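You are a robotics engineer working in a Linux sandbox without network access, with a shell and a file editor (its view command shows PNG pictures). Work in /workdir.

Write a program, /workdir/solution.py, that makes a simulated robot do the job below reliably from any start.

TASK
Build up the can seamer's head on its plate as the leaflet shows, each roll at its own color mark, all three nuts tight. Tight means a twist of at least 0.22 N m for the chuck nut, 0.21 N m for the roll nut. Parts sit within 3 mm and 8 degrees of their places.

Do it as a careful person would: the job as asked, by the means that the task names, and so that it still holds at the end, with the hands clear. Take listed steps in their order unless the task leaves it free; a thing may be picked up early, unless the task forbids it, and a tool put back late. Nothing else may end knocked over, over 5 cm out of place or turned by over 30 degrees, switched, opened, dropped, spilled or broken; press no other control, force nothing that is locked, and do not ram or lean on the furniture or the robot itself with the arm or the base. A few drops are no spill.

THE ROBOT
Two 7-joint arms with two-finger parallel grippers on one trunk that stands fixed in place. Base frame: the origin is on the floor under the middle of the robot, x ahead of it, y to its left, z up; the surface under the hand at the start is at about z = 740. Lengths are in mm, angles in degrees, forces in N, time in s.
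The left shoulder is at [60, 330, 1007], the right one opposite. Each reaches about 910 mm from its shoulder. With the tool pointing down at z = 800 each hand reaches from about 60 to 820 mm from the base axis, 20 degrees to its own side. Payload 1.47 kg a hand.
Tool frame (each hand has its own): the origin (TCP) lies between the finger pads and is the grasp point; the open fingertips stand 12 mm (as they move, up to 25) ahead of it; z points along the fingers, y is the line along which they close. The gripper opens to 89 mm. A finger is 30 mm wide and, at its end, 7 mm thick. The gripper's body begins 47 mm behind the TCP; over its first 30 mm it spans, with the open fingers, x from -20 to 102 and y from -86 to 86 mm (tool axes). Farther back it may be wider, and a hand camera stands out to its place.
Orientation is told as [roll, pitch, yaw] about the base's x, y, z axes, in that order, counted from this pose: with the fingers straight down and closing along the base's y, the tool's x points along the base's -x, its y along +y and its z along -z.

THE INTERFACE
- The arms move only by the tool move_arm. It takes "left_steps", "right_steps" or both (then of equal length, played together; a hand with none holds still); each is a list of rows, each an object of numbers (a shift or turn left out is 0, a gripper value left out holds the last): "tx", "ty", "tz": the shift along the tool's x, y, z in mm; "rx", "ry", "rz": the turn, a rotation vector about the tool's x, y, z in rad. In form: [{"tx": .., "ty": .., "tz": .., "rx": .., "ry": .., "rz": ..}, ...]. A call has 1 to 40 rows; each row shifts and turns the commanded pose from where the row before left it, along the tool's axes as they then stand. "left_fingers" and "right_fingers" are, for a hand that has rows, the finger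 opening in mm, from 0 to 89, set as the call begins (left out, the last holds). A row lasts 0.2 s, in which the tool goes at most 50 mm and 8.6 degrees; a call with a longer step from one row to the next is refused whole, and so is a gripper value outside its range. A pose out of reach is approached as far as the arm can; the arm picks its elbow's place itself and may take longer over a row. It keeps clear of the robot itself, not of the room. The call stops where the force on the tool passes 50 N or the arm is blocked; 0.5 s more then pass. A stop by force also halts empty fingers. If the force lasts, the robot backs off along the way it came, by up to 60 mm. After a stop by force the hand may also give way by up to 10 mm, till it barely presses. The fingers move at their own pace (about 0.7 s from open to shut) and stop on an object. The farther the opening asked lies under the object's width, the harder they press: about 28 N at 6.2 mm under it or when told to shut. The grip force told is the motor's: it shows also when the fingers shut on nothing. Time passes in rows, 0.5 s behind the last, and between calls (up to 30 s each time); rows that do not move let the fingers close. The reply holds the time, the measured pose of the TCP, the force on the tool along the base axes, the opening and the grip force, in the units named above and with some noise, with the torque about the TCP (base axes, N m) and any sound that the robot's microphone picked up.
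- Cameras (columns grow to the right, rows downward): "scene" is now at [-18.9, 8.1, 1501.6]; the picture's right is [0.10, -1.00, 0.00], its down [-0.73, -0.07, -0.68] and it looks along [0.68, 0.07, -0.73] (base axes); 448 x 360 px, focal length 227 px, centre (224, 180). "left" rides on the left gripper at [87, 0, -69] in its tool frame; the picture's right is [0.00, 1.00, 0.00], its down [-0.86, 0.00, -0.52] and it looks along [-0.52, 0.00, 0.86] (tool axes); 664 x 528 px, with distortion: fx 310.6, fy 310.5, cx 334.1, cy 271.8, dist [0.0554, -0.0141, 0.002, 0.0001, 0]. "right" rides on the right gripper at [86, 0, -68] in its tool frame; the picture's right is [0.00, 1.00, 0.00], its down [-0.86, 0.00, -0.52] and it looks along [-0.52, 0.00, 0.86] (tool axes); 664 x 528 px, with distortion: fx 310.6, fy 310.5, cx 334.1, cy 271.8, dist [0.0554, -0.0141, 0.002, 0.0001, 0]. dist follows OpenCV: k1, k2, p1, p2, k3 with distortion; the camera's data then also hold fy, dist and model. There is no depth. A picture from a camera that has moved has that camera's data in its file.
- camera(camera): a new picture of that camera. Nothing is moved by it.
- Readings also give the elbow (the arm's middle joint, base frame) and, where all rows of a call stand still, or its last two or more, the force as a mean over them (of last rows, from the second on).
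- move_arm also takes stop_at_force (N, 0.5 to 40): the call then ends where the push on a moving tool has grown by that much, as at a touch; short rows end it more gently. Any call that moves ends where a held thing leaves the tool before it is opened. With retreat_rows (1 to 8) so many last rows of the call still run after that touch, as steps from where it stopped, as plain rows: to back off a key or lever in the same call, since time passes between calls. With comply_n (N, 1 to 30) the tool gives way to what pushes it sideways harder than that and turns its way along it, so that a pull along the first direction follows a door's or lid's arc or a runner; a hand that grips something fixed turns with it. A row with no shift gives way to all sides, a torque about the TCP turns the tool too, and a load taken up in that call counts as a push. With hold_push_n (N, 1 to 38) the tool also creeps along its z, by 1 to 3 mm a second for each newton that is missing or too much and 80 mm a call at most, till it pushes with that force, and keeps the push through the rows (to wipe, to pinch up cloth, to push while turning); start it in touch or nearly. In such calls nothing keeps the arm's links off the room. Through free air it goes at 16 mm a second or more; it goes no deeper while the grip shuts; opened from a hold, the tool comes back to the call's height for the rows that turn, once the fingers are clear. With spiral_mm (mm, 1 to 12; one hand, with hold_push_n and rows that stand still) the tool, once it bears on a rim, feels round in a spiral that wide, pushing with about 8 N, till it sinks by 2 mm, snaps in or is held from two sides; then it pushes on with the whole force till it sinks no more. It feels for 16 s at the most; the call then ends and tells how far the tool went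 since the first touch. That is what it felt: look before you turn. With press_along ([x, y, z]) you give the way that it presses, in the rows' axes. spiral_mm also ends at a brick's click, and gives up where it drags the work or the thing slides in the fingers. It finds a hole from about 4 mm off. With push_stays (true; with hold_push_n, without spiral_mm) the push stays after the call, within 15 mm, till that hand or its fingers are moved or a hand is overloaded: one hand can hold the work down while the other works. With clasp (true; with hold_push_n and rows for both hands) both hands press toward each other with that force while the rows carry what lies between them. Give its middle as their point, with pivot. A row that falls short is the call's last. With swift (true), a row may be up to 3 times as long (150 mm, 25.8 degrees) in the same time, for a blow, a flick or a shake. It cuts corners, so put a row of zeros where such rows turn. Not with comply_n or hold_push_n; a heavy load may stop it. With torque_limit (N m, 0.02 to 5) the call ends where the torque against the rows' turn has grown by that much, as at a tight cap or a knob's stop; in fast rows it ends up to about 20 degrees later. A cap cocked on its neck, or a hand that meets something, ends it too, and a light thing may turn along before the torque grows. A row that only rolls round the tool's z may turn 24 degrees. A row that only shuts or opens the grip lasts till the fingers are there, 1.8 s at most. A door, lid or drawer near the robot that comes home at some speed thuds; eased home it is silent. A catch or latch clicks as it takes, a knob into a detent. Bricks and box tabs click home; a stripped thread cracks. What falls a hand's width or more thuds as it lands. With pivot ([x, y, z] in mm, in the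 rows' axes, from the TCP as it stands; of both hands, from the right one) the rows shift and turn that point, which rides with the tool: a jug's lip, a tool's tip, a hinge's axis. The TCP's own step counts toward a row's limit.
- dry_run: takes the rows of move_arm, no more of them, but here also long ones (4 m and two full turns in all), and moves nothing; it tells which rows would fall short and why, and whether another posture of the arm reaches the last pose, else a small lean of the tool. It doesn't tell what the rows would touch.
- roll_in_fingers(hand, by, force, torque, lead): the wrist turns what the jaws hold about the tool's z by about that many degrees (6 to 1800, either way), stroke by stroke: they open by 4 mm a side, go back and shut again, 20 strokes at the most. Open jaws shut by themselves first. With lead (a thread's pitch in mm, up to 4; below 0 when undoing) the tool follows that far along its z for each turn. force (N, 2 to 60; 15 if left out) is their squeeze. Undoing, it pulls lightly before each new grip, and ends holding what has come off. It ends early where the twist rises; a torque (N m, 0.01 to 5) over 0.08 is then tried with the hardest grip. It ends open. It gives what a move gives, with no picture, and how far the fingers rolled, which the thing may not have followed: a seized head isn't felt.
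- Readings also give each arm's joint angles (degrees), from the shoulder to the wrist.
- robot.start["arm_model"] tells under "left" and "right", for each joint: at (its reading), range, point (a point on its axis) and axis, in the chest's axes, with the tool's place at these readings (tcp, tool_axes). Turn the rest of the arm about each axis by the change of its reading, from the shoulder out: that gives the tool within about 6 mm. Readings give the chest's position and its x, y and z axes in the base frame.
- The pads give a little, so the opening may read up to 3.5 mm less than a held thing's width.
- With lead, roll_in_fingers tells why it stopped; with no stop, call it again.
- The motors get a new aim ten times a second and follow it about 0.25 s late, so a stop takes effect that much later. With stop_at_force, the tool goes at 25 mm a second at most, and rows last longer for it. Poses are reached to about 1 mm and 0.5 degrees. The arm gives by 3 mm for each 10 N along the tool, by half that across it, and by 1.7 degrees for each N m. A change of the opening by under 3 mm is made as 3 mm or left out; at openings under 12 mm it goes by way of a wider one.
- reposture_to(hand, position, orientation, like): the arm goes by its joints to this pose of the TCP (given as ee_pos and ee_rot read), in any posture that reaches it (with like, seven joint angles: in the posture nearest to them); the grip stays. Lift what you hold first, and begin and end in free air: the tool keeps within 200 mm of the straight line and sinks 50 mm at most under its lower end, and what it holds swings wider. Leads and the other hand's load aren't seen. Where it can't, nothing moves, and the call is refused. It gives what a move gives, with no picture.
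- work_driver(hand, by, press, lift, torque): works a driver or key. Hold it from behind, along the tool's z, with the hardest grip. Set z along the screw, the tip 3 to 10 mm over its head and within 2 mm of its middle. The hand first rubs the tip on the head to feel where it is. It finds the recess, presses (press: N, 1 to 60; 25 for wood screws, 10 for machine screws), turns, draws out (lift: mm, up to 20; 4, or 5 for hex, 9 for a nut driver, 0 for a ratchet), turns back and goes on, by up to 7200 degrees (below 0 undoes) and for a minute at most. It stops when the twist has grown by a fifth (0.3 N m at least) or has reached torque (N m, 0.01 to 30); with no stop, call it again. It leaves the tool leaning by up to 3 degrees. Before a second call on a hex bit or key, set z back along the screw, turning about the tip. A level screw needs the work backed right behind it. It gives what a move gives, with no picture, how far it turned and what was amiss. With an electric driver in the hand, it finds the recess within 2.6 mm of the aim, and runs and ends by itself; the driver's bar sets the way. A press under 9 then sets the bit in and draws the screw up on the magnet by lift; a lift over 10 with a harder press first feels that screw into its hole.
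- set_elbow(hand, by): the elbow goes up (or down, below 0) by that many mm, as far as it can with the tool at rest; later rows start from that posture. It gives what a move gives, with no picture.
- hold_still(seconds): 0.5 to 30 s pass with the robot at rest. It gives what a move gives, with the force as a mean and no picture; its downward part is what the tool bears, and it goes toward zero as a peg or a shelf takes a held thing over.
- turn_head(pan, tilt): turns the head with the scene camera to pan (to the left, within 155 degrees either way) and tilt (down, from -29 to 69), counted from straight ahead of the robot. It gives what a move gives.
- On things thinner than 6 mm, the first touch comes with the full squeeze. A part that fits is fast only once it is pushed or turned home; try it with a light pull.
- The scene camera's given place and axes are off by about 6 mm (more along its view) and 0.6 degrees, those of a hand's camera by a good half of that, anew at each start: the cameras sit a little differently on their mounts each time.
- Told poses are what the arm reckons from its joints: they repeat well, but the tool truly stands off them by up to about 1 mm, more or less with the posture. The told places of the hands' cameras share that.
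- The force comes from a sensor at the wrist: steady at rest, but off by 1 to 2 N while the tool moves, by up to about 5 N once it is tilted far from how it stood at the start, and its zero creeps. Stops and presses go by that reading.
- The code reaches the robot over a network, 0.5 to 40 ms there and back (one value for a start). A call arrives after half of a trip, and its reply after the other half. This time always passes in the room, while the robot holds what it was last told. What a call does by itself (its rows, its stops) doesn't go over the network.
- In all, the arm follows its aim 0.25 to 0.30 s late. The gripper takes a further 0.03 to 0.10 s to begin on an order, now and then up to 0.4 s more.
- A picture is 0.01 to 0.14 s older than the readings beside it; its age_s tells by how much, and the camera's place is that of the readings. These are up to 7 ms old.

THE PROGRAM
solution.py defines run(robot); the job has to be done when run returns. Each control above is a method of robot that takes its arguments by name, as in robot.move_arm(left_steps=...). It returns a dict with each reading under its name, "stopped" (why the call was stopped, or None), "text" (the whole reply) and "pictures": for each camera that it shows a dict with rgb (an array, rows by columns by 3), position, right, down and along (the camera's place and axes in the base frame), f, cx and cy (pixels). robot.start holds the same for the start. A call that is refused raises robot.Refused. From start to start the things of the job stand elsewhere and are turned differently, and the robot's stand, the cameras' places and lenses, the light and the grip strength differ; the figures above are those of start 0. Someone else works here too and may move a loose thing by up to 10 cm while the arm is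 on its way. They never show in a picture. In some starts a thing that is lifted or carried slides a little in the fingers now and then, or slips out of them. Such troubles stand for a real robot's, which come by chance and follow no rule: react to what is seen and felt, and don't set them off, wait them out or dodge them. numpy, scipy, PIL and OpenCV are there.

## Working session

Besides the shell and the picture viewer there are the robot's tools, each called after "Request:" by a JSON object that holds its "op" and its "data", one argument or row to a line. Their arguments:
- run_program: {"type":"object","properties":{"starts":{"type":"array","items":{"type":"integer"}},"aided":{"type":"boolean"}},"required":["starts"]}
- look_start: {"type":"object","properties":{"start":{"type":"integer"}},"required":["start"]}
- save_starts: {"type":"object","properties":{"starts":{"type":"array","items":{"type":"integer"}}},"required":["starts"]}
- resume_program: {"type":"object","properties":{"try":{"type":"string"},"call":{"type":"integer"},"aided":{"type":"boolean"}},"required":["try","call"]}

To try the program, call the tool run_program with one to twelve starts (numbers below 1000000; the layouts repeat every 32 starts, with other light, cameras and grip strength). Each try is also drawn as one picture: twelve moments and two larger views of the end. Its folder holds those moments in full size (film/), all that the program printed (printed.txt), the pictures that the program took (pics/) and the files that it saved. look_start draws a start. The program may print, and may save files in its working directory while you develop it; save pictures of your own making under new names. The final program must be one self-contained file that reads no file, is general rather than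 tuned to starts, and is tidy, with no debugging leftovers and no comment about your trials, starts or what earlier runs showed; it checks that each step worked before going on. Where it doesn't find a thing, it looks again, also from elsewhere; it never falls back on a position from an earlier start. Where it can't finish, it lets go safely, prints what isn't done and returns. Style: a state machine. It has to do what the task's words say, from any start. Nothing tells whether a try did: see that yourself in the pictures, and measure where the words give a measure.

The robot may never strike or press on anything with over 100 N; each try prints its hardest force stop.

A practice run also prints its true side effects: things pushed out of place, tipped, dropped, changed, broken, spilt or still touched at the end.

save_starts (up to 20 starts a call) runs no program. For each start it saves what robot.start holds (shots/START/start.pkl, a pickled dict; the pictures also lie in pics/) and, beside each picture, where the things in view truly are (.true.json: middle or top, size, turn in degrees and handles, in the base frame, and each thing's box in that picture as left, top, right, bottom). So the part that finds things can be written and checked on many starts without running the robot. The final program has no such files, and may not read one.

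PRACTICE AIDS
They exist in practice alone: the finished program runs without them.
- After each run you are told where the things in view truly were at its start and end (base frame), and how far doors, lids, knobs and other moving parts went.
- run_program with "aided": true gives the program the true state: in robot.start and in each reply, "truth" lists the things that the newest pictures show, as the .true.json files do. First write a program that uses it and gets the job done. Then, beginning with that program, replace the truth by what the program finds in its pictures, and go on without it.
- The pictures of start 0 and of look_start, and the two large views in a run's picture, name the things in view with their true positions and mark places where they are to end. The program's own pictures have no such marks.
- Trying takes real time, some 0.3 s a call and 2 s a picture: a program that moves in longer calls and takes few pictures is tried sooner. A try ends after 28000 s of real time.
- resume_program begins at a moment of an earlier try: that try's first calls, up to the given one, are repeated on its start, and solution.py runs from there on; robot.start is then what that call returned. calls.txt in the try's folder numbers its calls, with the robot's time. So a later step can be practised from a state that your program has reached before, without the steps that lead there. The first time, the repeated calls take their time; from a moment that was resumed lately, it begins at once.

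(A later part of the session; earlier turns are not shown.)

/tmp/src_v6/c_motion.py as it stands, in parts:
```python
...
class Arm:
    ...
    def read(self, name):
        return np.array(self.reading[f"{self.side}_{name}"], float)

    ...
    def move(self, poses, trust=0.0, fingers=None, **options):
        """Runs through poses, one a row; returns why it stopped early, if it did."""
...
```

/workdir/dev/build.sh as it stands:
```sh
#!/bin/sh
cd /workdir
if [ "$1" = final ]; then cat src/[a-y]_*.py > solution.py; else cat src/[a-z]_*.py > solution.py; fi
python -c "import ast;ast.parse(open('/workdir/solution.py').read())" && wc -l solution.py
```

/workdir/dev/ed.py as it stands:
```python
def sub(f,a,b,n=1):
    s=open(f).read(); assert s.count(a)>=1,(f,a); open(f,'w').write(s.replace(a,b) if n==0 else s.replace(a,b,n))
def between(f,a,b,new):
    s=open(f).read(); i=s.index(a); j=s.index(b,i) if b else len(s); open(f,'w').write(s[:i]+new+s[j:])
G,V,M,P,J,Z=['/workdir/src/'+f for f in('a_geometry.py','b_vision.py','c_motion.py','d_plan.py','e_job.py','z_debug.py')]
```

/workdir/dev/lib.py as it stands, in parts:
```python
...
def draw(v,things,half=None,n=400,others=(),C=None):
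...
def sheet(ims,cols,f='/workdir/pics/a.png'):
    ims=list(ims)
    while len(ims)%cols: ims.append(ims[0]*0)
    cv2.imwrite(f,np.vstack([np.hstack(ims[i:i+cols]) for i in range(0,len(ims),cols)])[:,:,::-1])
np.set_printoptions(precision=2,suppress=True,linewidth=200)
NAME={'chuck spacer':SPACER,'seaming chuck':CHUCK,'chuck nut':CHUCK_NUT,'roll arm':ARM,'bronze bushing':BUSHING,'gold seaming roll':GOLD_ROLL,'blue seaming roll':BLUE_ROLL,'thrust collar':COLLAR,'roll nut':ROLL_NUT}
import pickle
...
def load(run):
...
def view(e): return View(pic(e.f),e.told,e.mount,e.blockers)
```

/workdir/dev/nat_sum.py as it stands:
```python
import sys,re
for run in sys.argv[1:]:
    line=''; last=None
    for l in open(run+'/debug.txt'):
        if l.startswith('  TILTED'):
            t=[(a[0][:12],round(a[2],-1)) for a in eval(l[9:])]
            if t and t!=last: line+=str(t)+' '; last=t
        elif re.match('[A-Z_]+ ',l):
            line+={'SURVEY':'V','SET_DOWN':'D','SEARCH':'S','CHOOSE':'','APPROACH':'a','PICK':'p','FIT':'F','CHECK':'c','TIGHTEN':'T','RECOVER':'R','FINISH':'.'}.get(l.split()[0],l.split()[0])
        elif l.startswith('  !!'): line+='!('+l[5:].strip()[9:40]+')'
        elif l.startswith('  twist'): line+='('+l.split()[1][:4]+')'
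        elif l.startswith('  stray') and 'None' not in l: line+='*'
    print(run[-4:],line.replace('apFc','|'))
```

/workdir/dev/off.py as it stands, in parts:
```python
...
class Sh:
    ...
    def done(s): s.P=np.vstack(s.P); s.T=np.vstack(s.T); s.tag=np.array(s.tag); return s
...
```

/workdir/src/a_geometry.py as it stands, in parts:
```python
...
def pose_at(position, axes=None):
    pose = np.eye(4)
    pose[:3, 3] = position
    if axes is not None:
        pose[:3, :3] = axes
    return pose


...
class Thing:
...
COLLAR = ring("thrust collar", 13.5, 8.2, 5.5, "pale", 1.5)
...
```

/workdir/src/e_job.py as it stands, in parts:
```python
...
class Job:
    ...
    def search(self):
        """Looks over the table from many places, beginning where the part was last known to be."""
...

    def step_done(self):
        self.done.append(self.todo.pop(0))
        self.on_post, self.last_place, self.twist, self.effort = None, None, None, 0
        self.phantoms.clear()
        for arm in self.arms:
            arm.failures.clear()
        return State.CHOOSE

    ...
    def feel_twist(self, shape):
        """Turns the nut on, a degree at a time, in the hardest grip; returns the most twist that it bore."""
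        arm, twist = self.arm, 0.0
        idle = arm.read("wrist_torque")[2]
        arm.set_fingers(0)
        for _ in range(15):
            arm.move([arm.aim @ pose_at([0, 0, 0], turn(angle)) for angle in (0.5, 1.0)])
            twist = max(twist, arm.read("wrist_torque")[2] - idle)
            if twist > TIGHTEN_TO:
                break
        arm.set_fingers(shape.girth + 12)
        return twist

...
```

View /workdir/pics/a.png

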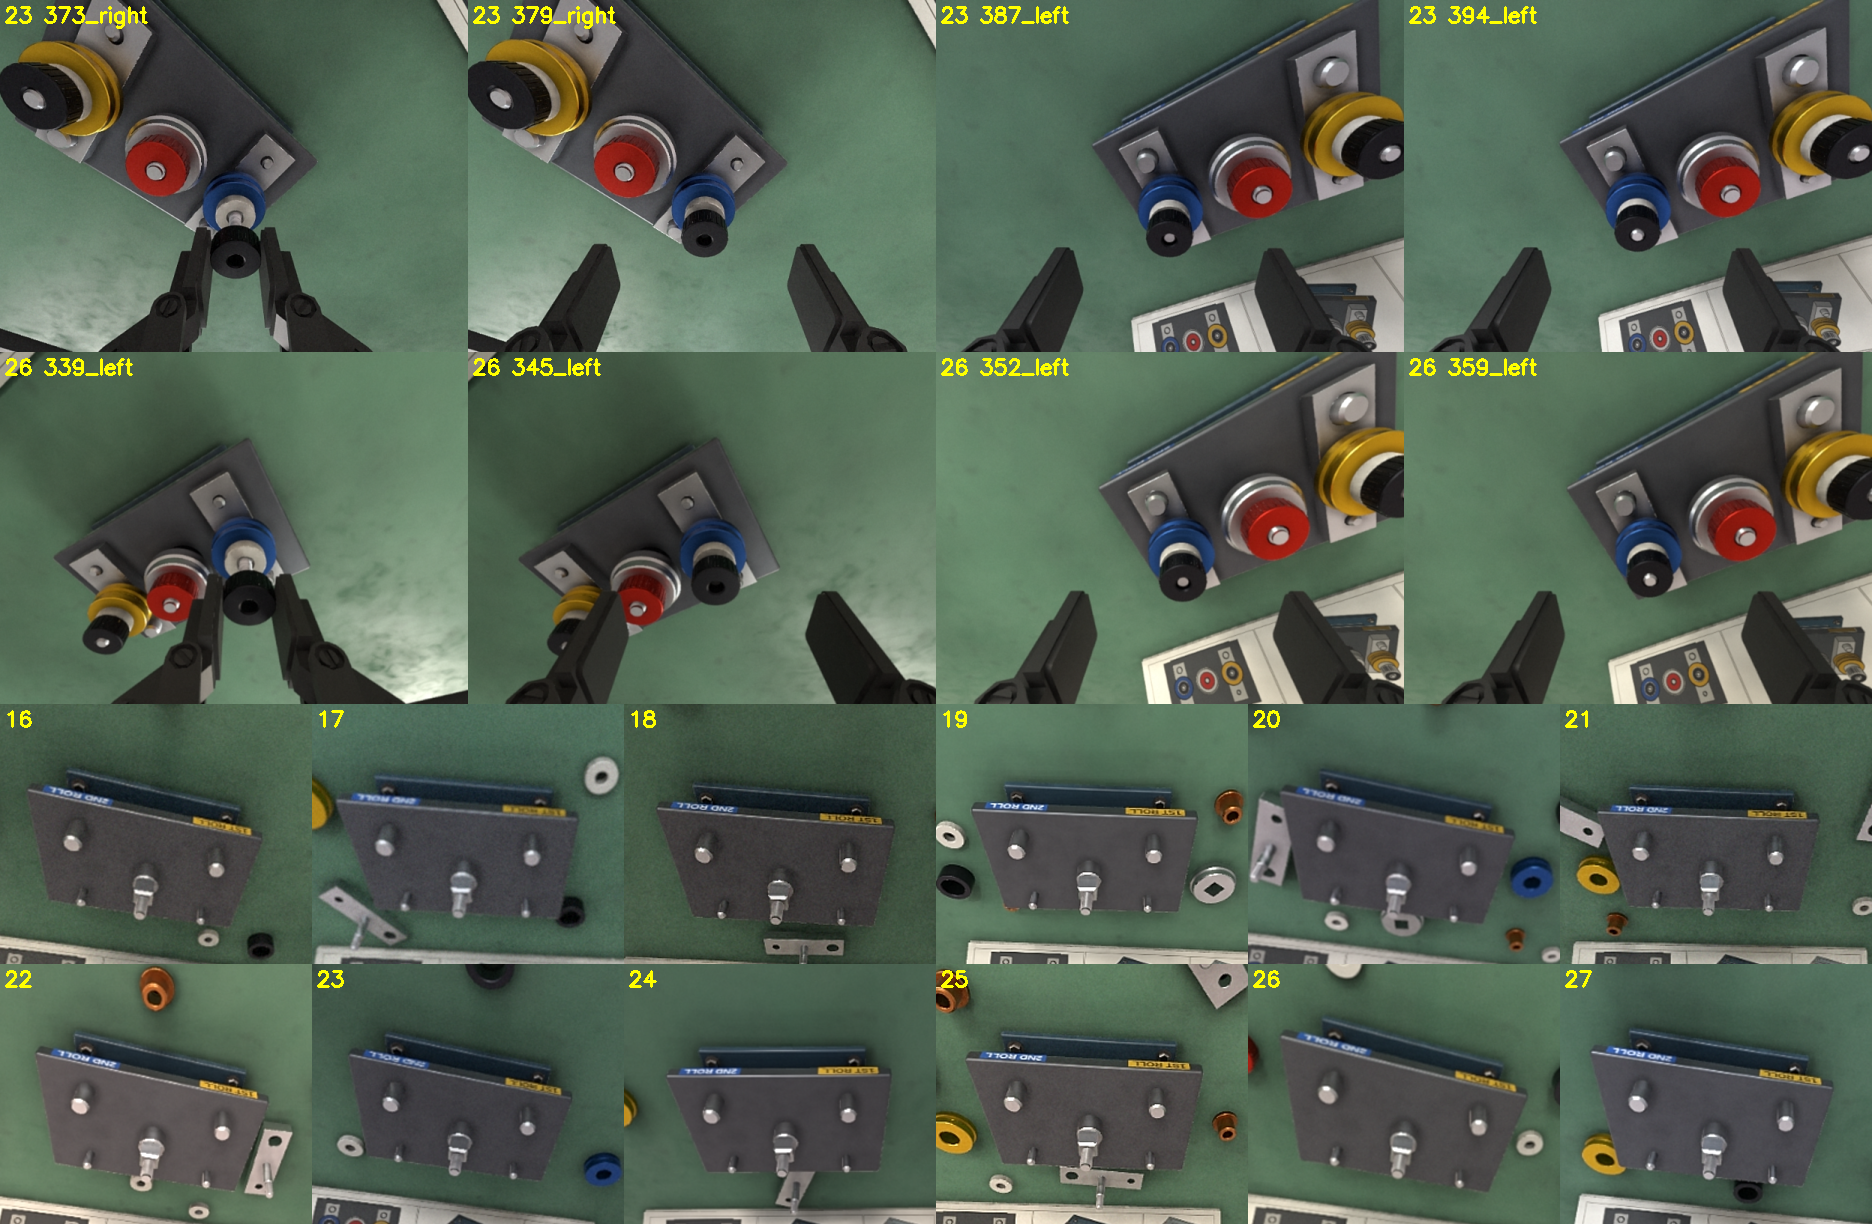

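```bash
cd /workdir; python - <<'E'
import glob,re,numpy as np,pickle
D={'chuck nut':[],'roll nut':[]}; curves=[]
for run in sorted(glob.glob('runs/019_*')+glob.glob('runs/02[012]_*')):
    cur=None; T=[]
    for l in open(run+'/debug.txt'):
        if l.startswith('TIGHTEN'): cur=re.match(r'TIGHTEN (.*) #',l)[1]; T=[]
        if 'feel_twist' in l or 'tighten<run' in l: T.append(float(re.search(r' T \[(.*?)\]',l)[1].split(',')[2]))
        if 'tighten<run' in l: why='torque asked' in l; tail=l[l.index(']',l.index(' J '))+1:].strip()[:150]
        if l.startswith('  twist'):
            t=float(l.split()[1]); D[cur].append(t)
            if t<0.275: curves.append((run[5:],cur,t,tail,[round(100*(x-T[0])) for x in T[2:-1]]))
for k,v in D.items(): print(k,len(v),np.percentile(v,[0,5,10,25,50,75,100]))
for c in curves: print(*c)
E
```

```text
chuck nut 47 [0.27 0.31 0.31 0.31 0.32 0.34 0.44]
roll nut 75 [0.22  0.26  0.274 0.31  0.33  0.34  0.38 ]
019_start45 roll nut 0.26 the twist at the wrist rose to the torque asked for {'fingers rolled': 31.0, 'strokes': 2} [11, 18, 24, 26, 21, 21, 20, 20, 18, 19, 20, 18, 17, 15, 14]
019_start77 roll nut 0.22 the twist at the wrist rose to the torque asked for {'fingers rolled': 10.0, 'strokes': 2} [9, 15, 22, 22, 20, 19, 20, 16, 17, 15, 14, 13, 11, 10, 8]
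019_start97 roll nut 0.22 the twist at the wrist rose to the torque asked for {'fingers rolled': 40.0, 'strokes': 2} [7, 14, 22, 22, 19, 19, 17, 17, 14, 13, 9, 12, 7, 6, 10]
022_start160 roll nut 0.26 the twist at the wrist rose to the torque asked for {'fingers rolled': 21.0, 'strokes': 2} [9, 20, 23, 26, 23, 22, 21, 19, 20, 18, 17, 15, 16, 13, 12]
022_start161 roll nut 0.27 the twist at the wrist rose to the torque asked for {'fingers rolled': 63.0, 'strokes': 3} [8, 26, 27, 24, 21, 24, 21, 21, 20, 18, 17, 14, 14, 12, 12]
022_start162 roll nut 0.22 the twist at the wrist rose to the torque asked for {'fingers rolled': 37.0, 'strokes': 2} [21, 21, 22, 20, 20, 20, 21, 20, 18, 17, 16, 14, 14, 14, 10]
022_start165 roll nut 0.27 the twist at the wrist rose to the torque asked for {'fingers rolled': 115.0, 'strokes': 4} [27, 26, 24, 21, 21, 20, 20, 16, 19, 17, 17, 14, 16, 13, 13]
022_start165 roll nut 0.27 the twist at the wrist rose to the torque asked for {'fingers rolled': 20.0, 'strokes': 2} [26, 27, 25, 24, 21, 22, 22, 20, 19, 18, 17, 15, 16, 14, 14]
022_start167 chuck nut 0.27 the twist at the wrist rose to the torque asked for {'fingers rolled': 30.0, 'strokes': 2} [20, 19, 17, 18, 9, 12, 12, 11, 2, 4, 3, 20, 23, 27, 25]
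```

```bash
cd /workdir/dev; cat > t39.py <<'E'
from lib import *
ims=[]
for run,name in (('021_start130','blue seaming roll'),('021_start128','chuck spacer'),('021_start132','thrust collar'),('022_start164','roll nut'),('021_start137','chuck nut')):
    R,F=load(run); best={0:[],180:[]}
    for e in F:
        for t in e.reply.get('truth') or []:
            if t['name']==name and t['tilt'] in (0,180) and t['centre'][2]<752 and e.kind=='parts':
                best[t['tilt']].append((np.linalg.norm(e.told[:3,3]-t['centre']),e,t))
    for k in (0,180):
        L=sorted(best[k],key=lambda a:a[0])[:2]
        for d,e,t in (L*2)[:2]:
            im=draw(view(e),[Thing(COLLAR,pose_at([0,0,0]))],half=32,n=300,C=np.array(t['centre'])); cv2.putText(im,'%s %d'%(name[:10],k),(3,16),0,.6,(255,255,0),2); ims.append(im)
sheet(ims,4)
E
python t39.py; cd ..; python - <<'E'
import glob,re
for run in sorted(glob.glob('runs/01[4569]_*')+glob.glob('runs/022_*')):
    try: L=open(run+'/debug.txt').read()
    except OSError: continue
    if 'INJECT' in L: continue
    sl=re.findall(r'!! Dropped the (.*) slipped',L)
    fl={(a[0]) for l in re.findall(r'TILTED (.*)',L) for a in eval(l) if a[2]>60}
    if sl: print(run[5:],sl,fl)
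E
```

```text
016_start0 ['blue roll', 'thrust collar'] set()
016_start13 ['chuck nut', 'roll nut'] {'roll nut'}
016_start34 ['roll nut'] set()
016_start43 ['roll nut'] {'roll nut'}
016_start9 ['bushing', 'roll nut', 'roll nut'] {'roll nut'}
019_start43 ['thrust collar'] set()
019_start45 ['roll arm', 'blue roll'] set()
019_start46 ['roll nut'] set()
019_start47 ['roll arm', 'roll arm', 'bushing'] set()
019_start77 ['bushing'] set()
019_start96 ['chuck nut', 'roll arm'] set()
022_start141 ['roll arm', 'roll nut'] set()
022_start160 ['bushing'] set()
022_start162 ['chuck nut', 'bushing'] {'bronze bushing'}
022_start163 ['blue roll', 'roll nut'] {'roll nut'}
022_start164 ['roll arm', 'roll nut'] {'roll nut'}
```

View /workdir/pics/a.png

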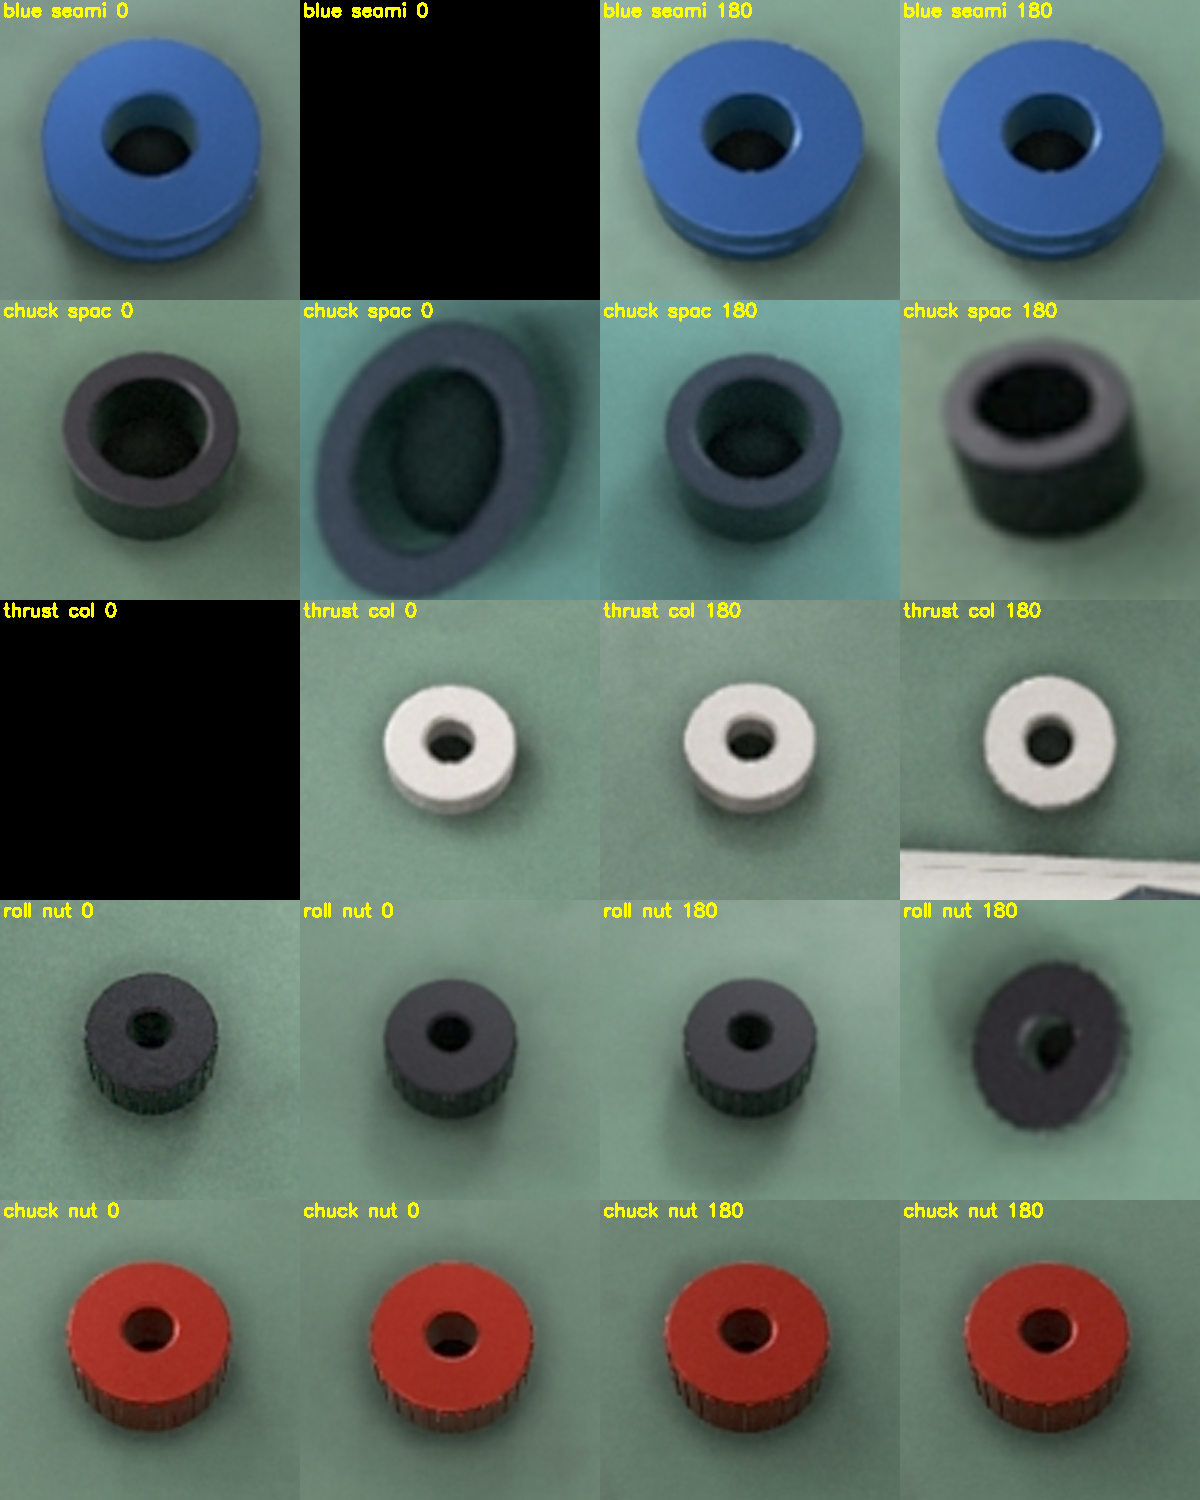

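```bash
cd /workdir/dev; python - <<'E'
from ed import *
sub(J,'''        for _ in range(15):
            arm.move([arm.aim @ pose_at''','''        for _ in range(32):
            arm.move([arm.aim @ pose_at''')
sub(J,'''    def step_done(self):
        self.done.append(self.todo.pop(0))
''','''    def step_done(self):
        self.done.append(self.todo.pop(0))
        if self.twist:
            print(f"The {self.done[-1].shape.name} is tight: it bore {self.twist:.2f} N m.")
''')
E
./build.sh
```

```text
1719 solution.py
```

Request:
{"op": "run_program", "data": {
  "starts": [48,49,50,51,52,53,54,55,56,57,58,59],
  "aided": true
}}

```text
start 48: the program ran to its end; ended at 1124 s after 350 calls; force stops 0; side effects: none; picture: runs/024_start48/film.png
truly, at the start (base frame, mm): chuck spacer middle [763.0, 264.0, 749.0], turned 130.0 degrees; seaming chuck middle [855.0, -200.0, 748.0], turned -39.0 degrees; roll arm middle [691.0, 507.0, 770.0], turned -108.0 degrees; bronze bushing middle [598.0, 310.0, 751.0], turned 75.0 degrees; gold seaming roll middle [617.0, -58.0, 748.0], turned 124.0 degrees; thrust collar middle [768.0, 193.0, 744.0], turned 15.0 degrees; roll arm middle [673.0, -232.0, 770.0], turned 108.0 degrees; bronze bushing middle [497.0, 108.0, 751.0], turned -57.0 degrees; blue seaming roll middle [720.0, 360.0, 748.0], turned -171.0 degrees; thrust collar middle [487.0, -99.0, 744.0], turned -143.0 degrees; chuck nut middle [548.0, -61.0, 748.0], turned 10.0 degrees; roll nut middle [695.0, 423.0, 747.0], turned 179.0 degrees; roll nut middle [570.0, -293.0, 747.0], turned -110.0 degrees
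truly, at the end (base frame, mm): chuck spacer middle [641.0, 110.0, 793.0], turned 120.0 degrees; seaming chuck middle [640.0, 110.0, 811.0], turned 0.0 degrees; roll arm middle [640.0, 168.0, 814.0], turned -91.0 degrees; gold seaming roll middle [639.0, 167.0, 811.0], turned -148.0 degrees; thrust collar middle [640.0, 168.0, 825.0], turned 14.0 degrees; roll arm middle [640.0, 52.0, 814.0], turned -91.0 degrees; blue seaming roll middle [640.0, 52.0, 811.0], turned 129.0 degrees; thrust collar middle [639.0, 51.0, 825.0], turned -141.0 degrees; chuck nut middle [640.0, 110.0, 828.0], turned 13.0 degrees; roll nut middle [640.0, 168.0, 836.0], turned 145.0 degrees; roll nut middle [640.0, 52.0, 836.0], turned -92.0 degrees
The chuck nut is tight: it bore 0.37 N m.
PICK: the fingers missed the thrust collar
The roll nut is tight: it bore 0.33 N m.
The roll nut is tight: it bore 0.31 N m.
The head is built up and its three nuts are tight.
calls 350 t 1123.9

start 49: the program ran to its end; ended at 1056 s after 305 calls; force stops 0; side effects: none; picture: runs/024_start49/film.png
truly, at the start (base frame, mm): chuck spacer middle [724.0, 122.0, 749.0], turned -102.0 degrees; seaming chuck middle [586.0, -232.0, 748.0], turned 97.0 degrees; roll arm middle [466.0, 334.0, 770.0], turned -168.0 degrees; bronze bushing middle [737.0, 370.0, 751.0], turned -121.0 degrees; gold seaming roll middle [605.0, -131.0, 748.0], turned 61.0 degrees; thrust collar middle [564.0, 123.0, 744.0], turned 103.0 degrees; roll arm middle [749.0, -116.0, 770.0], turned 125.0 degrees; bronze bushing middle [649.0, -300.0, 751.0], turned 96.0 degrees; blue seaming roll middle [648.0, 251.0, 748.0], turned 2.0 degrees; thrust collar middle [745.0, -349.0, 744.0], turned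 81.0 degrees; chuck nut middle [475.0, -175.0, 748.0], turned -170.0 degrees; roll nut middle [552.0, 398.0, 747.0], turned 177.0 degrees; roll nut middle [679.0, -193.0, 747.0], turned 132.0 degrees
truly, at the end (base frame, mm): seaming chuck middle [640.0, 10.0, 811.0], turned 90.0 degrees; roll arm middle [640.0, 68.0, 814.0], turned -91.0 degrees; gold seaming roll middle [640.0, 68.0, 811.0], turned 51.0 degrees; thrust collar middle [640.0, 68.0, 825.0], turned 103.0 degrees; roll arm middle [640.0, -48.0, 814.0], turned -91.0 degrees; blue seaming roll middle [640.0, -48.0, 811.0], turned -48.0 degrees; thrust collar middle [640.0, -48.0, 825.0], turned 119.0 degrees; chuck nut middle [640.0, 10.0, 828.0], turned -176.0 degrees; roll nut middle [640.0, 68.0, 836.0], turned 135.0 degrees; roll nut middle [640.0, -48.0, 836.0], turned 130.0 degrees
The chuck nut is tight: it bore 0.32 N m.
The roll nut is tight: it bore 0.32 N m.
The roll nut is tight: it bore 0.37 N m.
The head is built up and its three nuts are tight.
calls 305 t 1055.8

start 50: the program ran to its end; ended at 1158 s after 355 calls; force stops 0; side effects: none; picture: runs/024_start50/film.png
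truly, at the start (base frame, mm): chuck spacer middle [564.0, 374.0, 749.0], turned -144.0 degrees; seaming chuck middle [695.0, -378.0, 748.0], turned -7.0 degrees; roll arm middle [440.0, 47.0, 770.0], turned 108.0 degrees; bronze bushing middle [589.0, 159.0, 751.0], turned 67.0 degrees; gold seaming roll middle [691.0, -288.0, 748.0], turned 14.0 degrees; thrust collar middle [872.0, 359.0, 744.0], turned 126.0 degrees; roll arm middle [776.0, 28.0, 770.0], turned -177.0 degrees; bronze bushing middle [432.0, -122.0, 751.0], turned -66.0 degrees; blue seaming roll middle [753.0, 231.0, 748.0], turned 170.0 degrees; thrust collar middle [654.0, -173.0, 744.0], turned 102.0 degrees; chuck nut middle [497.0, -62.0, 748.0], turned 87.0 degrees; roll nut middle [485.0, 291.0, 747.0], turned -161.0 degrees; roll nut middle [602.0, -278.0, 747.0], turned -158.0 degrees
truly, at the end (base frame, mm): seaming chuck middle [640.0, 10.0, 811.0], turned -2.0 degrees; roll arm middle [640.0, 68.0, 814.0], turned -91.0 degrees; gold seaming roll middle [639.0, 67.0, 811.0], turned 74.0 degrees; thrust collar middle [640.0, -48.0, 825.0], turned 86.0 degrees; roll arm middle [640.0, -48.0, 814.0], turned -91.0 degrees; blue seaming roll middle [641.0, -48.0, 811.0], turned 89.0 degrees; thrust collar middle [639.0, 67.0, 825.0], turned 122.0 degrees; chuck nut middle [640.0, 10.0, 828.0], turned 66.0 degrees; roll nut middle [640.0, 68.0, 836.0], turned 168.0 degrees
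The chuck nut is tight: it bore 0.33 N m.
The roll nut is tight: it bore 0.32 N m.
The roll nut is tight: it bore 0.35 N m.
The head is built up and its three nuts are tight.
calls 355 t 1157.7

start 51: the program ran to its end; ended at 1122 s after 352 calls; force stops 0; side effects: none; picture: runs/024_start51/film.png
truly, at the start (base frame, mm): chuck spacer middle [696.0, -144.0, 749.0], turned 12.0 degrees; seaming chuck middle [688.0, 145.0, 748.0], turned -125.0 degrees; roll arm middle [590.0, 376.0, 770.0], turned -81.0 degrees; bronze bushing middle [591.0, 139.0, 751.0], turned -86.0 degrees; gold seaming roll middle [613.0, -200.0, 748.0], turned -130.0 degrees; thrust collar middle [593.0, 223.0, 744.0], turned -35.0 degrees; roll arm middle [446.0, 12.0, 770.0], turned 68.0 degrees; bronze bushing middle [719.0, -87.0, 751.0], turned -109.0 degrees; blue seaming roll middle [693.0, 234.0, 748.0], turned -107.0 degrees; thrust collar middle [636.0, -131.0, 744.0], turned -4.0 degrees; chuck nut middle [451.0, -323.0, 748.0], turned 153.0 degrees; roll nut middle [530.0, 179.0, 747.0], turned -79.0 degrees; roll nut middle [762.0, -368.0, 747.0], turned 149.0 degrees
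truly, at the end (base frame, mm): seaming chuck middle [640.0, 10.0, 811.0], turned -92.0 degrees; roll arm middle [640.0, 68.0, 814.0], turned -91.0 degrees; gold seaming roll middle [639.0, 68.0, 811.0], turned -80.0 degrees; thrust collar middle [640.0, 68.0, 825.0], turned -35.0 degrees; roll arm middle [640.0, -48.0, 814.0], turned -91.0 degrees; blue seaming roll middle [640.0, -48.0, 811.0], turned -158.0 degrees; thrust collar middle [640.0, -48.0, 825.0], turned 15.0 degrees; chuck nut middle [640.0, 10.0, 828.0], turned 165.0 degrees; roll nut middle [640.0, 68.0, 836.0], turned -99.0 degrees; roll nut middle [640.0, -48.0, 836.0], turned 168.0 degrees
PICK: the fingers missed the chuck spacer
The chuck nut is tight: it bore 0.39 N m.
The roll nut is tight: it bore 0.33 N m.
The roll nut is tight: it bore 0.33 N m.
The head is built up and its three nuts are tight.
calls 352 t 1122.5

start 52: the program ran to its end; ended at 1102 s after 327 calls; force stops 0; side effects: none; picture: runs/024_start52/film.png
truly, at the start (base frame, mm): chuck spacer middle [523.0, -21.0, 749.0], turned -145.0 degrees; seaming chuck middle [749.0, 115.0, 748.0], turned 98.0 degrees; roll arm middle [470.0, 291.0, 770.0], turned -167.0 degrees; bronze bushing middle [756.0, 264.0, 751.0], turned 68.0 degrees; gold seaming roll middle [746.0, -132.0, 748.0], turned -117.0 degrees; thrust collar middle [785.0, 328.0, 744.0], turned -154.0 degrees; roll arm middle [663.0, -15.0, 770.0], turned 73.0 degrees; bronze bushing middle [495.0, 122.0, 751.0], turned 143.0 degrees; blue seaming roll middle [650.0, 248.0, 748.0], turned 79.0 degrees; thrust collar middle [774.0, 36.0, 744.0], turned -92.0 degrees; chuck nut middle [556.0, -201.0, 748.0], turned 8.0 degrees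; roll nut middle [568.0, 257.0, 747.0], turned 73.0 degrees; roll nut middle [547.0, -283.0, 747.0], turned 78.0 degrees
truly, at the end (base frame, mm): chuck spacer middle [640.0, 110.0, 793.0], turned -125.0 degrees; seaming chuck middle [640.0, 110.0, 811.0], turned 90.0 degrees; roll arm middle [640.0, 168.0, 814.0], turned -91.0 degrees; gold seaming roll middle [639.0, 168.0, 811.0], turned -117.0 degrees; roll arm middle [640.0, 52.0, 814.0], turned -91.0 degrees; blue seaming roll middle [640.0, 52.0, 811.0], turned 68.0 degrees; thrust collar middle [639.0, 52.0, 825.0], turned -95.0 degrees; chuck nut middle [640.0, 110.0, 828.0], turned 13.0 degrees; roll nut middle [640.0, 52.0, 836.0], turned 97.0 degrees
The chuck nut is tight: it bore 0.37 N m.
The roll nut is tight: it bore 0.33 N m.
The roll nut is tight: it bore 0.31 N m.
The head is built up and its three nuts are tight.
calls 327 t 1101.9

start 53: the program ran to its end; ended at 1086 s after 316 calls; force stops 0; side effects: none; picture: runs/024_start53/film.png
truly, at the start (base frame, mm): chuck spacer middle [484.0, 186.0, 749.0], turned -160.0 degrees; seaming chuck middle [477.0, 2.0, 748.0], turned 173.0 degrees; roll arm middle [573.0, 171.0, 770.0], turned 85.0 degrees; bronze bushing middle [751.0, 287.0, 751.0], turned 33.0 degrees; gold seaming roll middle [686.0, -120.0, 748.0], turned 99.0 degrees; thrust collar middle [731.0, 193.0, 744.0], turned -168.0 degrees; roll arm middle [604.0, -143.0, 770.0], turned -32.0 degrees; bronze bushing middle [773.0, -124.0, 751.0], turned -86.0 degrees; blue seaming roll middle [656.0, 284.0, 748.0], turned 44.0 degrees; thrust collar middle [570.0, -246.0, 744.0], turned 32.0 degrees; chuck nut middle [477.0, -251.0, 748.0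], turned 164.0 degrees; roll nut middle [570.0, 303.0, 747.0], turned -30.0 degrees; roll nut middle [779.0, -239.0, 747.0], turned 21.0 degrees
truly, at the end (base frame, mm): seaming chuck middle [640.0, 10.0, 811.0], turned 178.0 degrees; roll arm middle [640.0, 68.0, 814.0], turned -91.0 degrees; gold seaming roll middle [639.0, 68.0, 811.0], turned 99.0 degrees; thrust collar middle [639.0, 68.0, 825.0], turned -178.0 degrees; roll arm middle [640.0, -48.0, 814.0], turned -91.0 degrees; blue seaming roll middle [640.0, -48.0, 811.0], turned -17.0 degrees; thrust collar middle [640.0, -48.0, 825.0], turned 31.0 degrees; chuck nut middle [640.0, 10.0, 828.0], turned 167.0 degrees; roll nut middle [640.0, 68.0, 836.0], turned -61.0 degrees; roll nut middle [640.0, -48.0, 836.0], turned 28.0 degrees
The chuck nut is tight: it bore 0.33 N m.
PICK: the fingers missed the roll nut
The roll nut is tight: it bore 0.35 N m.
The roll nut is tight: it bore 0.35 N m.
The head is built up and its three nuts are tight.
calls 316 t 1086.0

start 54: the program ran to its end; ended at 1085 s after 331 calls; force stops 0; side effects: none; picture: runs/024_start54/film.png
truly, at the start (base frame, mm): chuck spacer middle [579.0, 274.0, 749.0], turned 55.0 degrees; seaming chuck middle [416.0, -43.0, 748.0], turned -83.0 degrees; roll arm middle [679.0, 237.0, 770.0], turned -86.0 degrees; bronze bushing middle [529.0, 99.0, 751.0], turned -119.0 degrees; gold seaming roll middle [671.0, -86.0, 748.0], turned 119.0 degrees; thrust collar middle [790.0, 179.0, 744.0], turned -13.0 degrees; roll arm middle [569.0, -260.0, 770.0], turned 121.0 degrees; bronze bushing middle [461.0, 104.0, 751.0], turned -14.0 degrees; blue seaming roll middle [774.0, 393.0, 748.0], turned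 -59.0 degrees; thrust collar middle [750.0, 100.0, 744.0], turned 146.0 degrees; chuck nut middle [455.0, 37.0, 748.0], turned 76.0 degrees; roll nut middle [530.0, 410.0, 747.0], turned 126.0 degrees; roll nut middle [710.0, -211.0, 747.0], turned -69.0 degrees
truly, at the end (base frame, mm): chuck spacer middle [640.0, 110.0, 793.0], turned 45.0 degrees; seaming chuck middle [640.0, 110.0, 811.0], turned -91.0 degrees; roll arm middle [640.0, 168.0, 814.0], turned -91.0 degrees; gold seaming roll middle [639.0, 167.0, 811.0], turned 78.0 degrees; thrust collar middle [640.0, 52.0, 825.0], turned -14.0 degrees; roll arm middle [640.0, 52.0, 814.0], turned -91.0 degrees; blue seaming roll middle [641.0, 52.0, 811.0], turned -130.0 degrees; thrust collar middle [640.0, 167.0, 825.0], turned 156.0 degrees; chuck nut middle [640.0, 110.0, 828.0], turned 81.0 degrees; roll nut middle [640.0, 168.0, 836.0], turned 84.0 degrees; roll nut middle [640.0, 52.0, 836.0], turned -58.0 degrees
The chuck nut is tight: it bore 0.32 N m.
The roll nut is tight: it bore 0.38 N m.
The roll nut is tight: it bore 0.32 N m.
The head is built up and its three nuts are tight.
calls 331 t 1085.5

start 55: the program ran to its end; ended at 1296 s after 424 calls; force stops 0; side effects: none; picture: runs/024_start55/film.png
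truly, at the start (base frame, mm): chuck spacer middle [498.0, 117.0, 749.0], turned 3.0 degrees; seaming chuck middle [629.0, -313.0, 748.0], turned 110.0 degrees; roll arm middle [511.0, 428.0, 770.0], turned 20.0 degrees; bronze bushing middle [526.0, 299.0, 751.0], turned -125.0 degrees; gold seaming roll middle [742.0, -133.0, 748.0], turned -105.0 degrees; thrust collar middle [607.0, 318.0, 744.0], turned 27.0 degrees; roll arm middle [518.0, -63.0, 770.0], turned 12.0 degrees; bronze bushing middle [832.0, -147.0, 751.0], turned -134.0 degrees; blue seaming roll middle [700.0, 284.0, 748.0], turned -22.0 degrees; thrust collar middle [731.0, -16.0, 744.0], turned 113.0 degrees; chuck nut middle [637.0, -211.0, 748.0], turned 72.0 degrees; roll nut middle [621.0, 423.0, 747.0], turned -39.0 degrees; roll nut middle [712.0, -249.0, 747.0], turned -98.0 degrees
truly, at the end (base frame, mm): chuck spacer middle [640.0, 110.0, 793.0], turned 14.0 degrees; seaming chuck middle [640.0, 110.0, 811.0], turned 180.0 degrees; roll arm middle [640.0, 168.0, 814.0], turned -91.0 degrees; gold seaming roll middle [640.0, 168.0, 811.0], turned -90.0 degrees; thrust collar middle [640.0, 168.0, 825.0], turned 16.0 degrees; roll arm middle [640.0, 52.0, 814.0], turned -91.0 degrees; blue seaming roll middle [640.0, 52.0, 811.0], turned -71.0 degrees; thrust collar middle [640.0, 52.0, 825.0], turned 122.0 degrees; chuck nut middle [640.0, 110.0, 828.0], turned 84.0 degrees; roll nut middle [640.0, 168.0, 836.0], turned -79.0 degrees; roll nut middle [640.0, 52.0, 836.0], turned -89.0 degrees
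The chuck nut is tight: it bore 0.31 N m.
PICK: the bushing slipped out
PICK: the gold roll slipped out
FIT: the gold roll slipped out
PICK: the blue roll slipped out
The roll nut is tight: it bore 0.30 N m.
The roll nut is tight: it bore 0.30 N m.
The head is built up and its three nuts are tight.
calls 424 t 1295.6

start 56: the program ran to its end; ended at 1118 s after 325 calls; force stops 0; side effects: none; picture: runs/024_start56/film.png
truly, at the start (base frame, mm): chuck spacer middle [540.0, 141.0, 749.0], turned 112.0 degrees; seaming chuck middle [442.0, -245.0, 748.0], turned 178.0 degrees; roll arm middle [542.0, 320.0, 770.0], turned -110.0 degrees; bronze bushing middle [673.0, 142.0, 751.0], turned 65.0 degrees; gold seaming roll middle [636.0, -219.0, 748.0], turned -95.0 degrees; thrust collar middle [650.0, 300.0, 744.0], turned 23.0 degrees; roll arm middle [754.0, -43.0, 770.0], turned -111.0 degrees; bronze bushing middle [797.0, -330.0, 751.0], turned 103.0 degrees; blue seaming roll middle [780.0, 254.0, 748.0], turned 96.0 degrees; thrust collar middle [423.0, -28.0, 744.0], turned 30.0 degrees; chuck nut middle [634.0, -330.0, 748.0], turned -105.0 degrees; roll nut middle [782.0, 175.0, 747.0], turned -71.0 degrees; roll nut middle [540.0, -392.0, 747.0], turned 31.0 degrees
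truly, at the end (base frame, mm): chuck spacer middle [640.0, -40.0, 793.0], turned 103.0 degrees; seaming chuck middle [640.0, -40.0, 811.0], turned 179.0 degrees; roll arm middle [640.0, 18.0, 814.0], turned -91.0 degrees; gold seaming roll middle [639.0, 19.0, 811.0], turned -166.0 degrees; thrust collar middle [640.0, -98.0, 825.0], turned -8.0 degrees; roll arm middle [639.0, -98.0, 814.0], turned -91.0 degrees; blue seaming roll middle [640.0, -99.0, 811.0], turned 44.0 degrees; thrust collar middle [640.0, 18.0, 825.0], turned 17.0 degrees; chuck nut middle [640.0, -40.0, 828.0], turned -92.0 degrees; roll nut middle [639.0, -98.0, 836.0], turned -111.0 degrees; roll nut middle [640.0, 18.0, 836.0], turned 61.0 degrees
The chuck nut is tight: it bore 0.31 N m.
The roll nut is tight: it bore 0.32 N m.
The roll nut is tight: it bore 0.34 N m.
The head is built up and its three nuts are tight.
calls 325 t 1117.5

start 57: the program ran to its end; ended at 1246 s after 371 calls; force stops 0; side effects: none; picture: runs/024_start57/film.png
truly, at the start (base frame, mm): chuck spacer middle [746.0, 417.0, 749.0], turned -35.0 degrees; seaming chuck middle [619.0, -163.0, 748.0], turned 96.0 degrees; roll arm middle [498.0, 87.0, 770.0], turned -47.0 degrees; bronze bushing middle [664.0, 148.0, 751.0], turned -124.0 degrees; gold seaming roll middle [691.0, -142.0, 748.0], turned -94.0 degrees; thrust collar middle [538.0, 282.0, 744.0], turned 88.0 degrees; roll arm middle [751.0, 15.0, 770.0], turned -5.0 degrees; bronze bushing middle [548.0, -95.0, 751.0], turned 166.0 degrees; blue seaming roll middle [539.0, 199.0, 748.0], turned 32.0 degrees; thrust collar middle [779.0, -114.0, 744.0], turned -145.0 degrees; chuck nut middle [517.0, -180.0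, 748.0], turned 76.0 degrees; roll nut middle [688.0, 211.0, 747.0], turned -114.0 degrees; roll nut middle [476.0, -286.0, 747.0], turned -45.0 degrees
truly, at the end (base frame, mm): seaming chuck middle [640.0, 10.0, 811.0], turned 92.0 degrees; roll arm middle [640.0, 68.0, 814.0], turned -91.0 degrees; gold seaming roll middle [639.0, 67.0, 811.0], turned -50.0 degrees; thrust collar middle [640.0, 67.0, 825.0], turned 68.0 degrees; roll arm middle [640.0, -48.0, 814.0], turned -91.0 degrees; blue seaming roll middle [640.0, -47.0, 811.0], turned -9.0 degrees; thrust collar middle [640.0, -48.0, 825.0], turned -146.0 degrees; chuck nut middle [640.0, 10.0, 828.0], turned 68.0 degrees; roll nut middle [640.0, 68.0, 836.0], turned -138.0 degrees
The chuck nut is tight: it bore 0.43 N m.
The roll nut is tight: it bore 0.33 N m.
The roll nut is tight: it bore 0.36 N m.
The head is built up and its three nuts are tight.
calls 371 t 1245.8

start 58: the program ran to its end; ended at 1057 s after 310 calls; force stops 0; side effects: none; picture: runs/024_start58/film.png
truly, at the start (base frame, mm): chuck spacer middle [579.0, 250.0, 749.0], turned 13.0 degrees; seaming chuck middle [440.0, -69.0, 748.0], turned 48.0 degrees; roll arm middle [751.0, 478.0, 770.0], turned 60.0 degrees; bronze bushing middle [467.0, 90.0, 751.0], turned -47.0 degrees; gold seaming roll middle [752.0, -101.0, 748.0], turned 101.0 degrees; thrust collar middle [654.0, 238.0, 744.0], turned -117.0 degrees; roll arm middle [534.0, -284.0, 770.0], turned 98.0 degrees; bronze bushing middle [682.0, -68.0, 751.0], turned -150.0 degrees; blue seaming roll middle [694.0, 326.0, 748.0], turned 35.0 degrees; thrust collar middle [532.0, 52.0, 744.0], turned 86.0 degrees; chuck nut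 middle [623.0, -35.0, 748.0], turned -100.0 degrees; roll nut middle [469.0, 329.0, 747.0], turned -8.0 degrees; roll nut middle [803.0, -201.0, 747.0], turned -114.0 degrees
truly, at the end (base frame, mm): chuck spacer middle [640.0, 110.0, 793.0], turned 3.0 degrees; seaming chuck middle [640.0, 110.0, 811.0], turned 90.0 degrees; roll arm middle [640.0, 168.0, 814.0], turned -91.0 degrees; gold seaming roll middle [639.0, 169.0, 811.0], turned 102.0 degrees; thrust collar middle [640.0, 52.0, 825.0], turned -138.0 degrees; roll arm middle [640.0, 52.0, 814.0], turned -91.0 degrees; blue seaming roll middle [640.0, 52.0, 811.0], turned -21.0 degrees; thrust collar middle [640.0, 168.0, 825.0], turned 105.0 degrees; chuck nut middle [640.0, 110.0, 828.0], turned -107.0 degrees; roll nut middle [640.0, 168.0, 836.0], turned -38.0 degrees; roll nut middle [640.0, 52.0, 836.0], turned -105.0 degrees
The chuck nut is tight: it bore 0.35 N m.
The roll nut is tight: it bore 0.31 N m.
The roll nut is tight: it bore 0.31 N m.
The head is built up and its three nuts are tight.
calls 310 t 1057.4

start 59: the program ran to its end; ended at 1074 s after 310 calls; force stops 0; side effects: none; picture: runs/024_start59/film.png
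truly, at the start (base frame, mm): chuck spacer middle [747.0, 98.0, 749.0], turned -178.0 degrees; seaming chuck middle [716.0, -286.0, 748.0], turned 75.0 degrees; roll arm middle [760.0, 470.0, 770.0], turned 97.0 degrees; bronze bushing middle [531.0, 258.0, 751.0], turned 179.0 degrees; gold seaming roll middle [719.0, -59.0, 748.0], turned -12.0 degrees; thrust collar middle [799.0, 361.0, 744.0], turned 80.0 degrees; roll arm middle [484.0, 11.0, 770.0], turned 36.0 degrees; bronze bushing middle [511.0, -265.0, 751.0], turned -164.0 degrees; blue seaming roll middle [701.0, 270.0, 748.0], turned -42.0 degrees; thrust collar middle [699.0, -135.0, 744.0], turned -108.0 degrees; chuck nut middle [452.0, -184.0, 748.0], turned -126.0 degrees; roll nut middle [554.0, 469.0, 747.0], turned -166.0 degrees; roll nut middle [579.0, -268.0, 747.0], turned -19.0 degrees
truly, at the end (base frame, mm): seaming chuck middle [640.0, 60.0, 811.0], turned 90.0 degrees; roll arm middle [640.0, 2.0, 814.0], turned -91.0 degrees; gold seaming roll middle [640.0, 118.0, 811.0], turned 58.0 degrees; thrust collar middle [640.0, 2.0, 825.0], turned 46.0 degrees; roll arm middle [640.0, 118.0, 814.0], turned -91.0 degrees; blue seaming roll middle [640.0, 2.0, 811.0], turned -93.0 degrees; thrust collar middle [640.0, 118.0, 825.0], turned -89.0 degrees; chuck nut middle [640.0, 60.0, 828.0], turned -133.0 degrees; roll nut middle [640.0, 118.0, 836.0], turned 142.0 degrees; roll nut middle [640.0, 2.0, 836.0], turned -9.0 degrees
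The chuck nut is tight: it bore 0.35 N m.
The roll nut is tight: it bore 0.33 N m.
The roll nut is tight: it bore 0.33 N m.
The head is built up and its three nuts are tight.
calls 310 t 1074.4
```

```bash
cd /workdir; python dev/nat_sum.py runs/024_* | cut -c1-260; python - <<'E'
import glob,re,collections,numpy as np
C=collections.Counter(); big=[]; sup=collections.defaultdict(list)
for run in sorted(glob.glob('/workdir/runs/02[24]_*')):
    cur=''
    for l in open(run+'/debug.txt'):
        if re.match('[A-Z_]+ ',l): cur=l.split('#')[0]
        if l.startswith('    #'):
            who=l.split()[2]; F=np.array(eval(re.search(r' F (\[.*?\])',l)[1]))
            if 'TOUCH' in l: C['touch '+who]+=1
            if 'press_down' in who: C['press '+cur]+=1
            if np.linalg.norm(F)>14: big.append((run[-8:],cur,who,F.tolist()))
            if 'sound' in l: C['sound '+cur+re.search(r"sound.*",l)[0][:50]]+=1
        m=re.match(r'  (held|post) #\d+ sup ([\d.]+)',l)
        if m: sup[m[1],cur.split(' ',1)[1]].append(float(m[2]))
for k,v in sorted(C.items()): print(v,k)
print(len(big),big[:12])
for k,v in sorted(sup.items()): print(k,len(v),np.percentile(v,[0,5,50]).round(2))
E
```

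```text
rt48 V|apD[('seaming chuc', 0)] ||TcTcT(0.37)c|||||||ap!(the fingers missed the thrust c)RS||TcTcT(0.33)c|TcTcT(0.31)c.
rt49 VS|||TcTcT(0.32)c|||||||||TcTcT(0.32)c|TcTcT(0.37)c.
rt50 V|||TcTcT(0.33)c|apD[('roll arm', 0)] ||||||apD[('thrust colla', 0)] ||TcTcT(0.32)c|TcTcT(0.35)c.
rt51 Vap!(the fingers missed the chuck sp)RS|||TcTcT(0.39)c|||||||||TcTcT(0.33)c|TcTcT(0.33)c.
rt52 V|||TcTcT(0.37)c||||apD|||apD[('thrust colla', 0)] ||TcTcT(0.33)c|TcTcT(0.31)c.
rt53 V|||TcTcT(0.33)c||||||||ap!(the fingers missed the roll nut)RS|TcTcT(0.35)c|TcTcT(0.35)c.
rt54 V|||TcTcT(0.32)c|||||||apD[('thrust colla', 0)] ||TcTcT(0.38)c|TcTcT(0.32)c.
rt55 V|||TcTcT(0.31)c|||ap!(he bushing slipped out)RS*apD[('bronze bushi', 0)] |ap!(he gold roll slipped out)RS*apDapF!(he gold roll slipped out)Rcap!(he blue roll slipped out)RS[('blue seaming', 180)] *||||TcTcT(0.30)c|TcTcT(0.30)c.
rt56 V|||TcTcT(0.31)c|apD[('roll arm', 0)] ||||||||TcTcT(0.32)c|TcTcT(0.34)c.
rt57 VS|||TcTcT(0.43)c|apD||||||apD[('thrust colla', 0)] ||TcTcT(0.33)c|TcTcT(0.36)c.
rt58 V|||TcTcT(0.35)c||||apD|||||TcTcT(0.31)c|TcTcT(0.31)c.
rt59 VS|||TcTcT(0.35)c||||||a|||TcTcT(0.33)c|TcTcT(0.33)c.
1 press FIT bushing 
4 press FIT chuck nut 
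1 press FIT chuck spacer 
1 press FIT roll nut 
1 press FIT thrust collar 
48 touch feel_to<calibrate
98 touch feel_to<lower
29 touch feel_to<set_down
0 []
('held', 'blue roll ') 26 [0.41 0.44 0.63]
('held', 'bushing ') 54 [0.57 0.61 0.75]
('held', 'chuck nut ') 24 [0.69 0.71 0.74]
('held', 'chuck spacer ') 24 [0.52 0.55 0.71]
('held', 'gold roll ') 29 [0.6  0.61 0.66]
('held', 'roll arm ') 54 [0.53 0.61 0.75]
('held', 'roll nut ') 55 [0.52 0.54 0.66]
('held', 'seaming chuck ') 25 [0.56 0.6  0.69]
('held', 'thrust collar ') 54 [0.57 0.62 0.67]
('post', 'blue roll ') 24 [0.51 0.53 0.66]
('post', 'bushing ') 48 [0.63 0.67 0.76]
('post', 'chuck nut ') 96 [0.66 0.73 0.77]
('post', 'chuck spacer ') 24 [0.59 0.6  0.74]
('post', 'gold roll ') 24 [0.5  0.56 0.68]
('post', 'roll arm ') 48 [0.64 0.69 0.79]
('post', 'roll nut ') 195 [0.54 0.61 0.72]
('post', 'seaming chuck ') 24 [0.7  0.71 0.73]
('post', 'thrust collar ') 48 [0.62 0.65 0.73]
```

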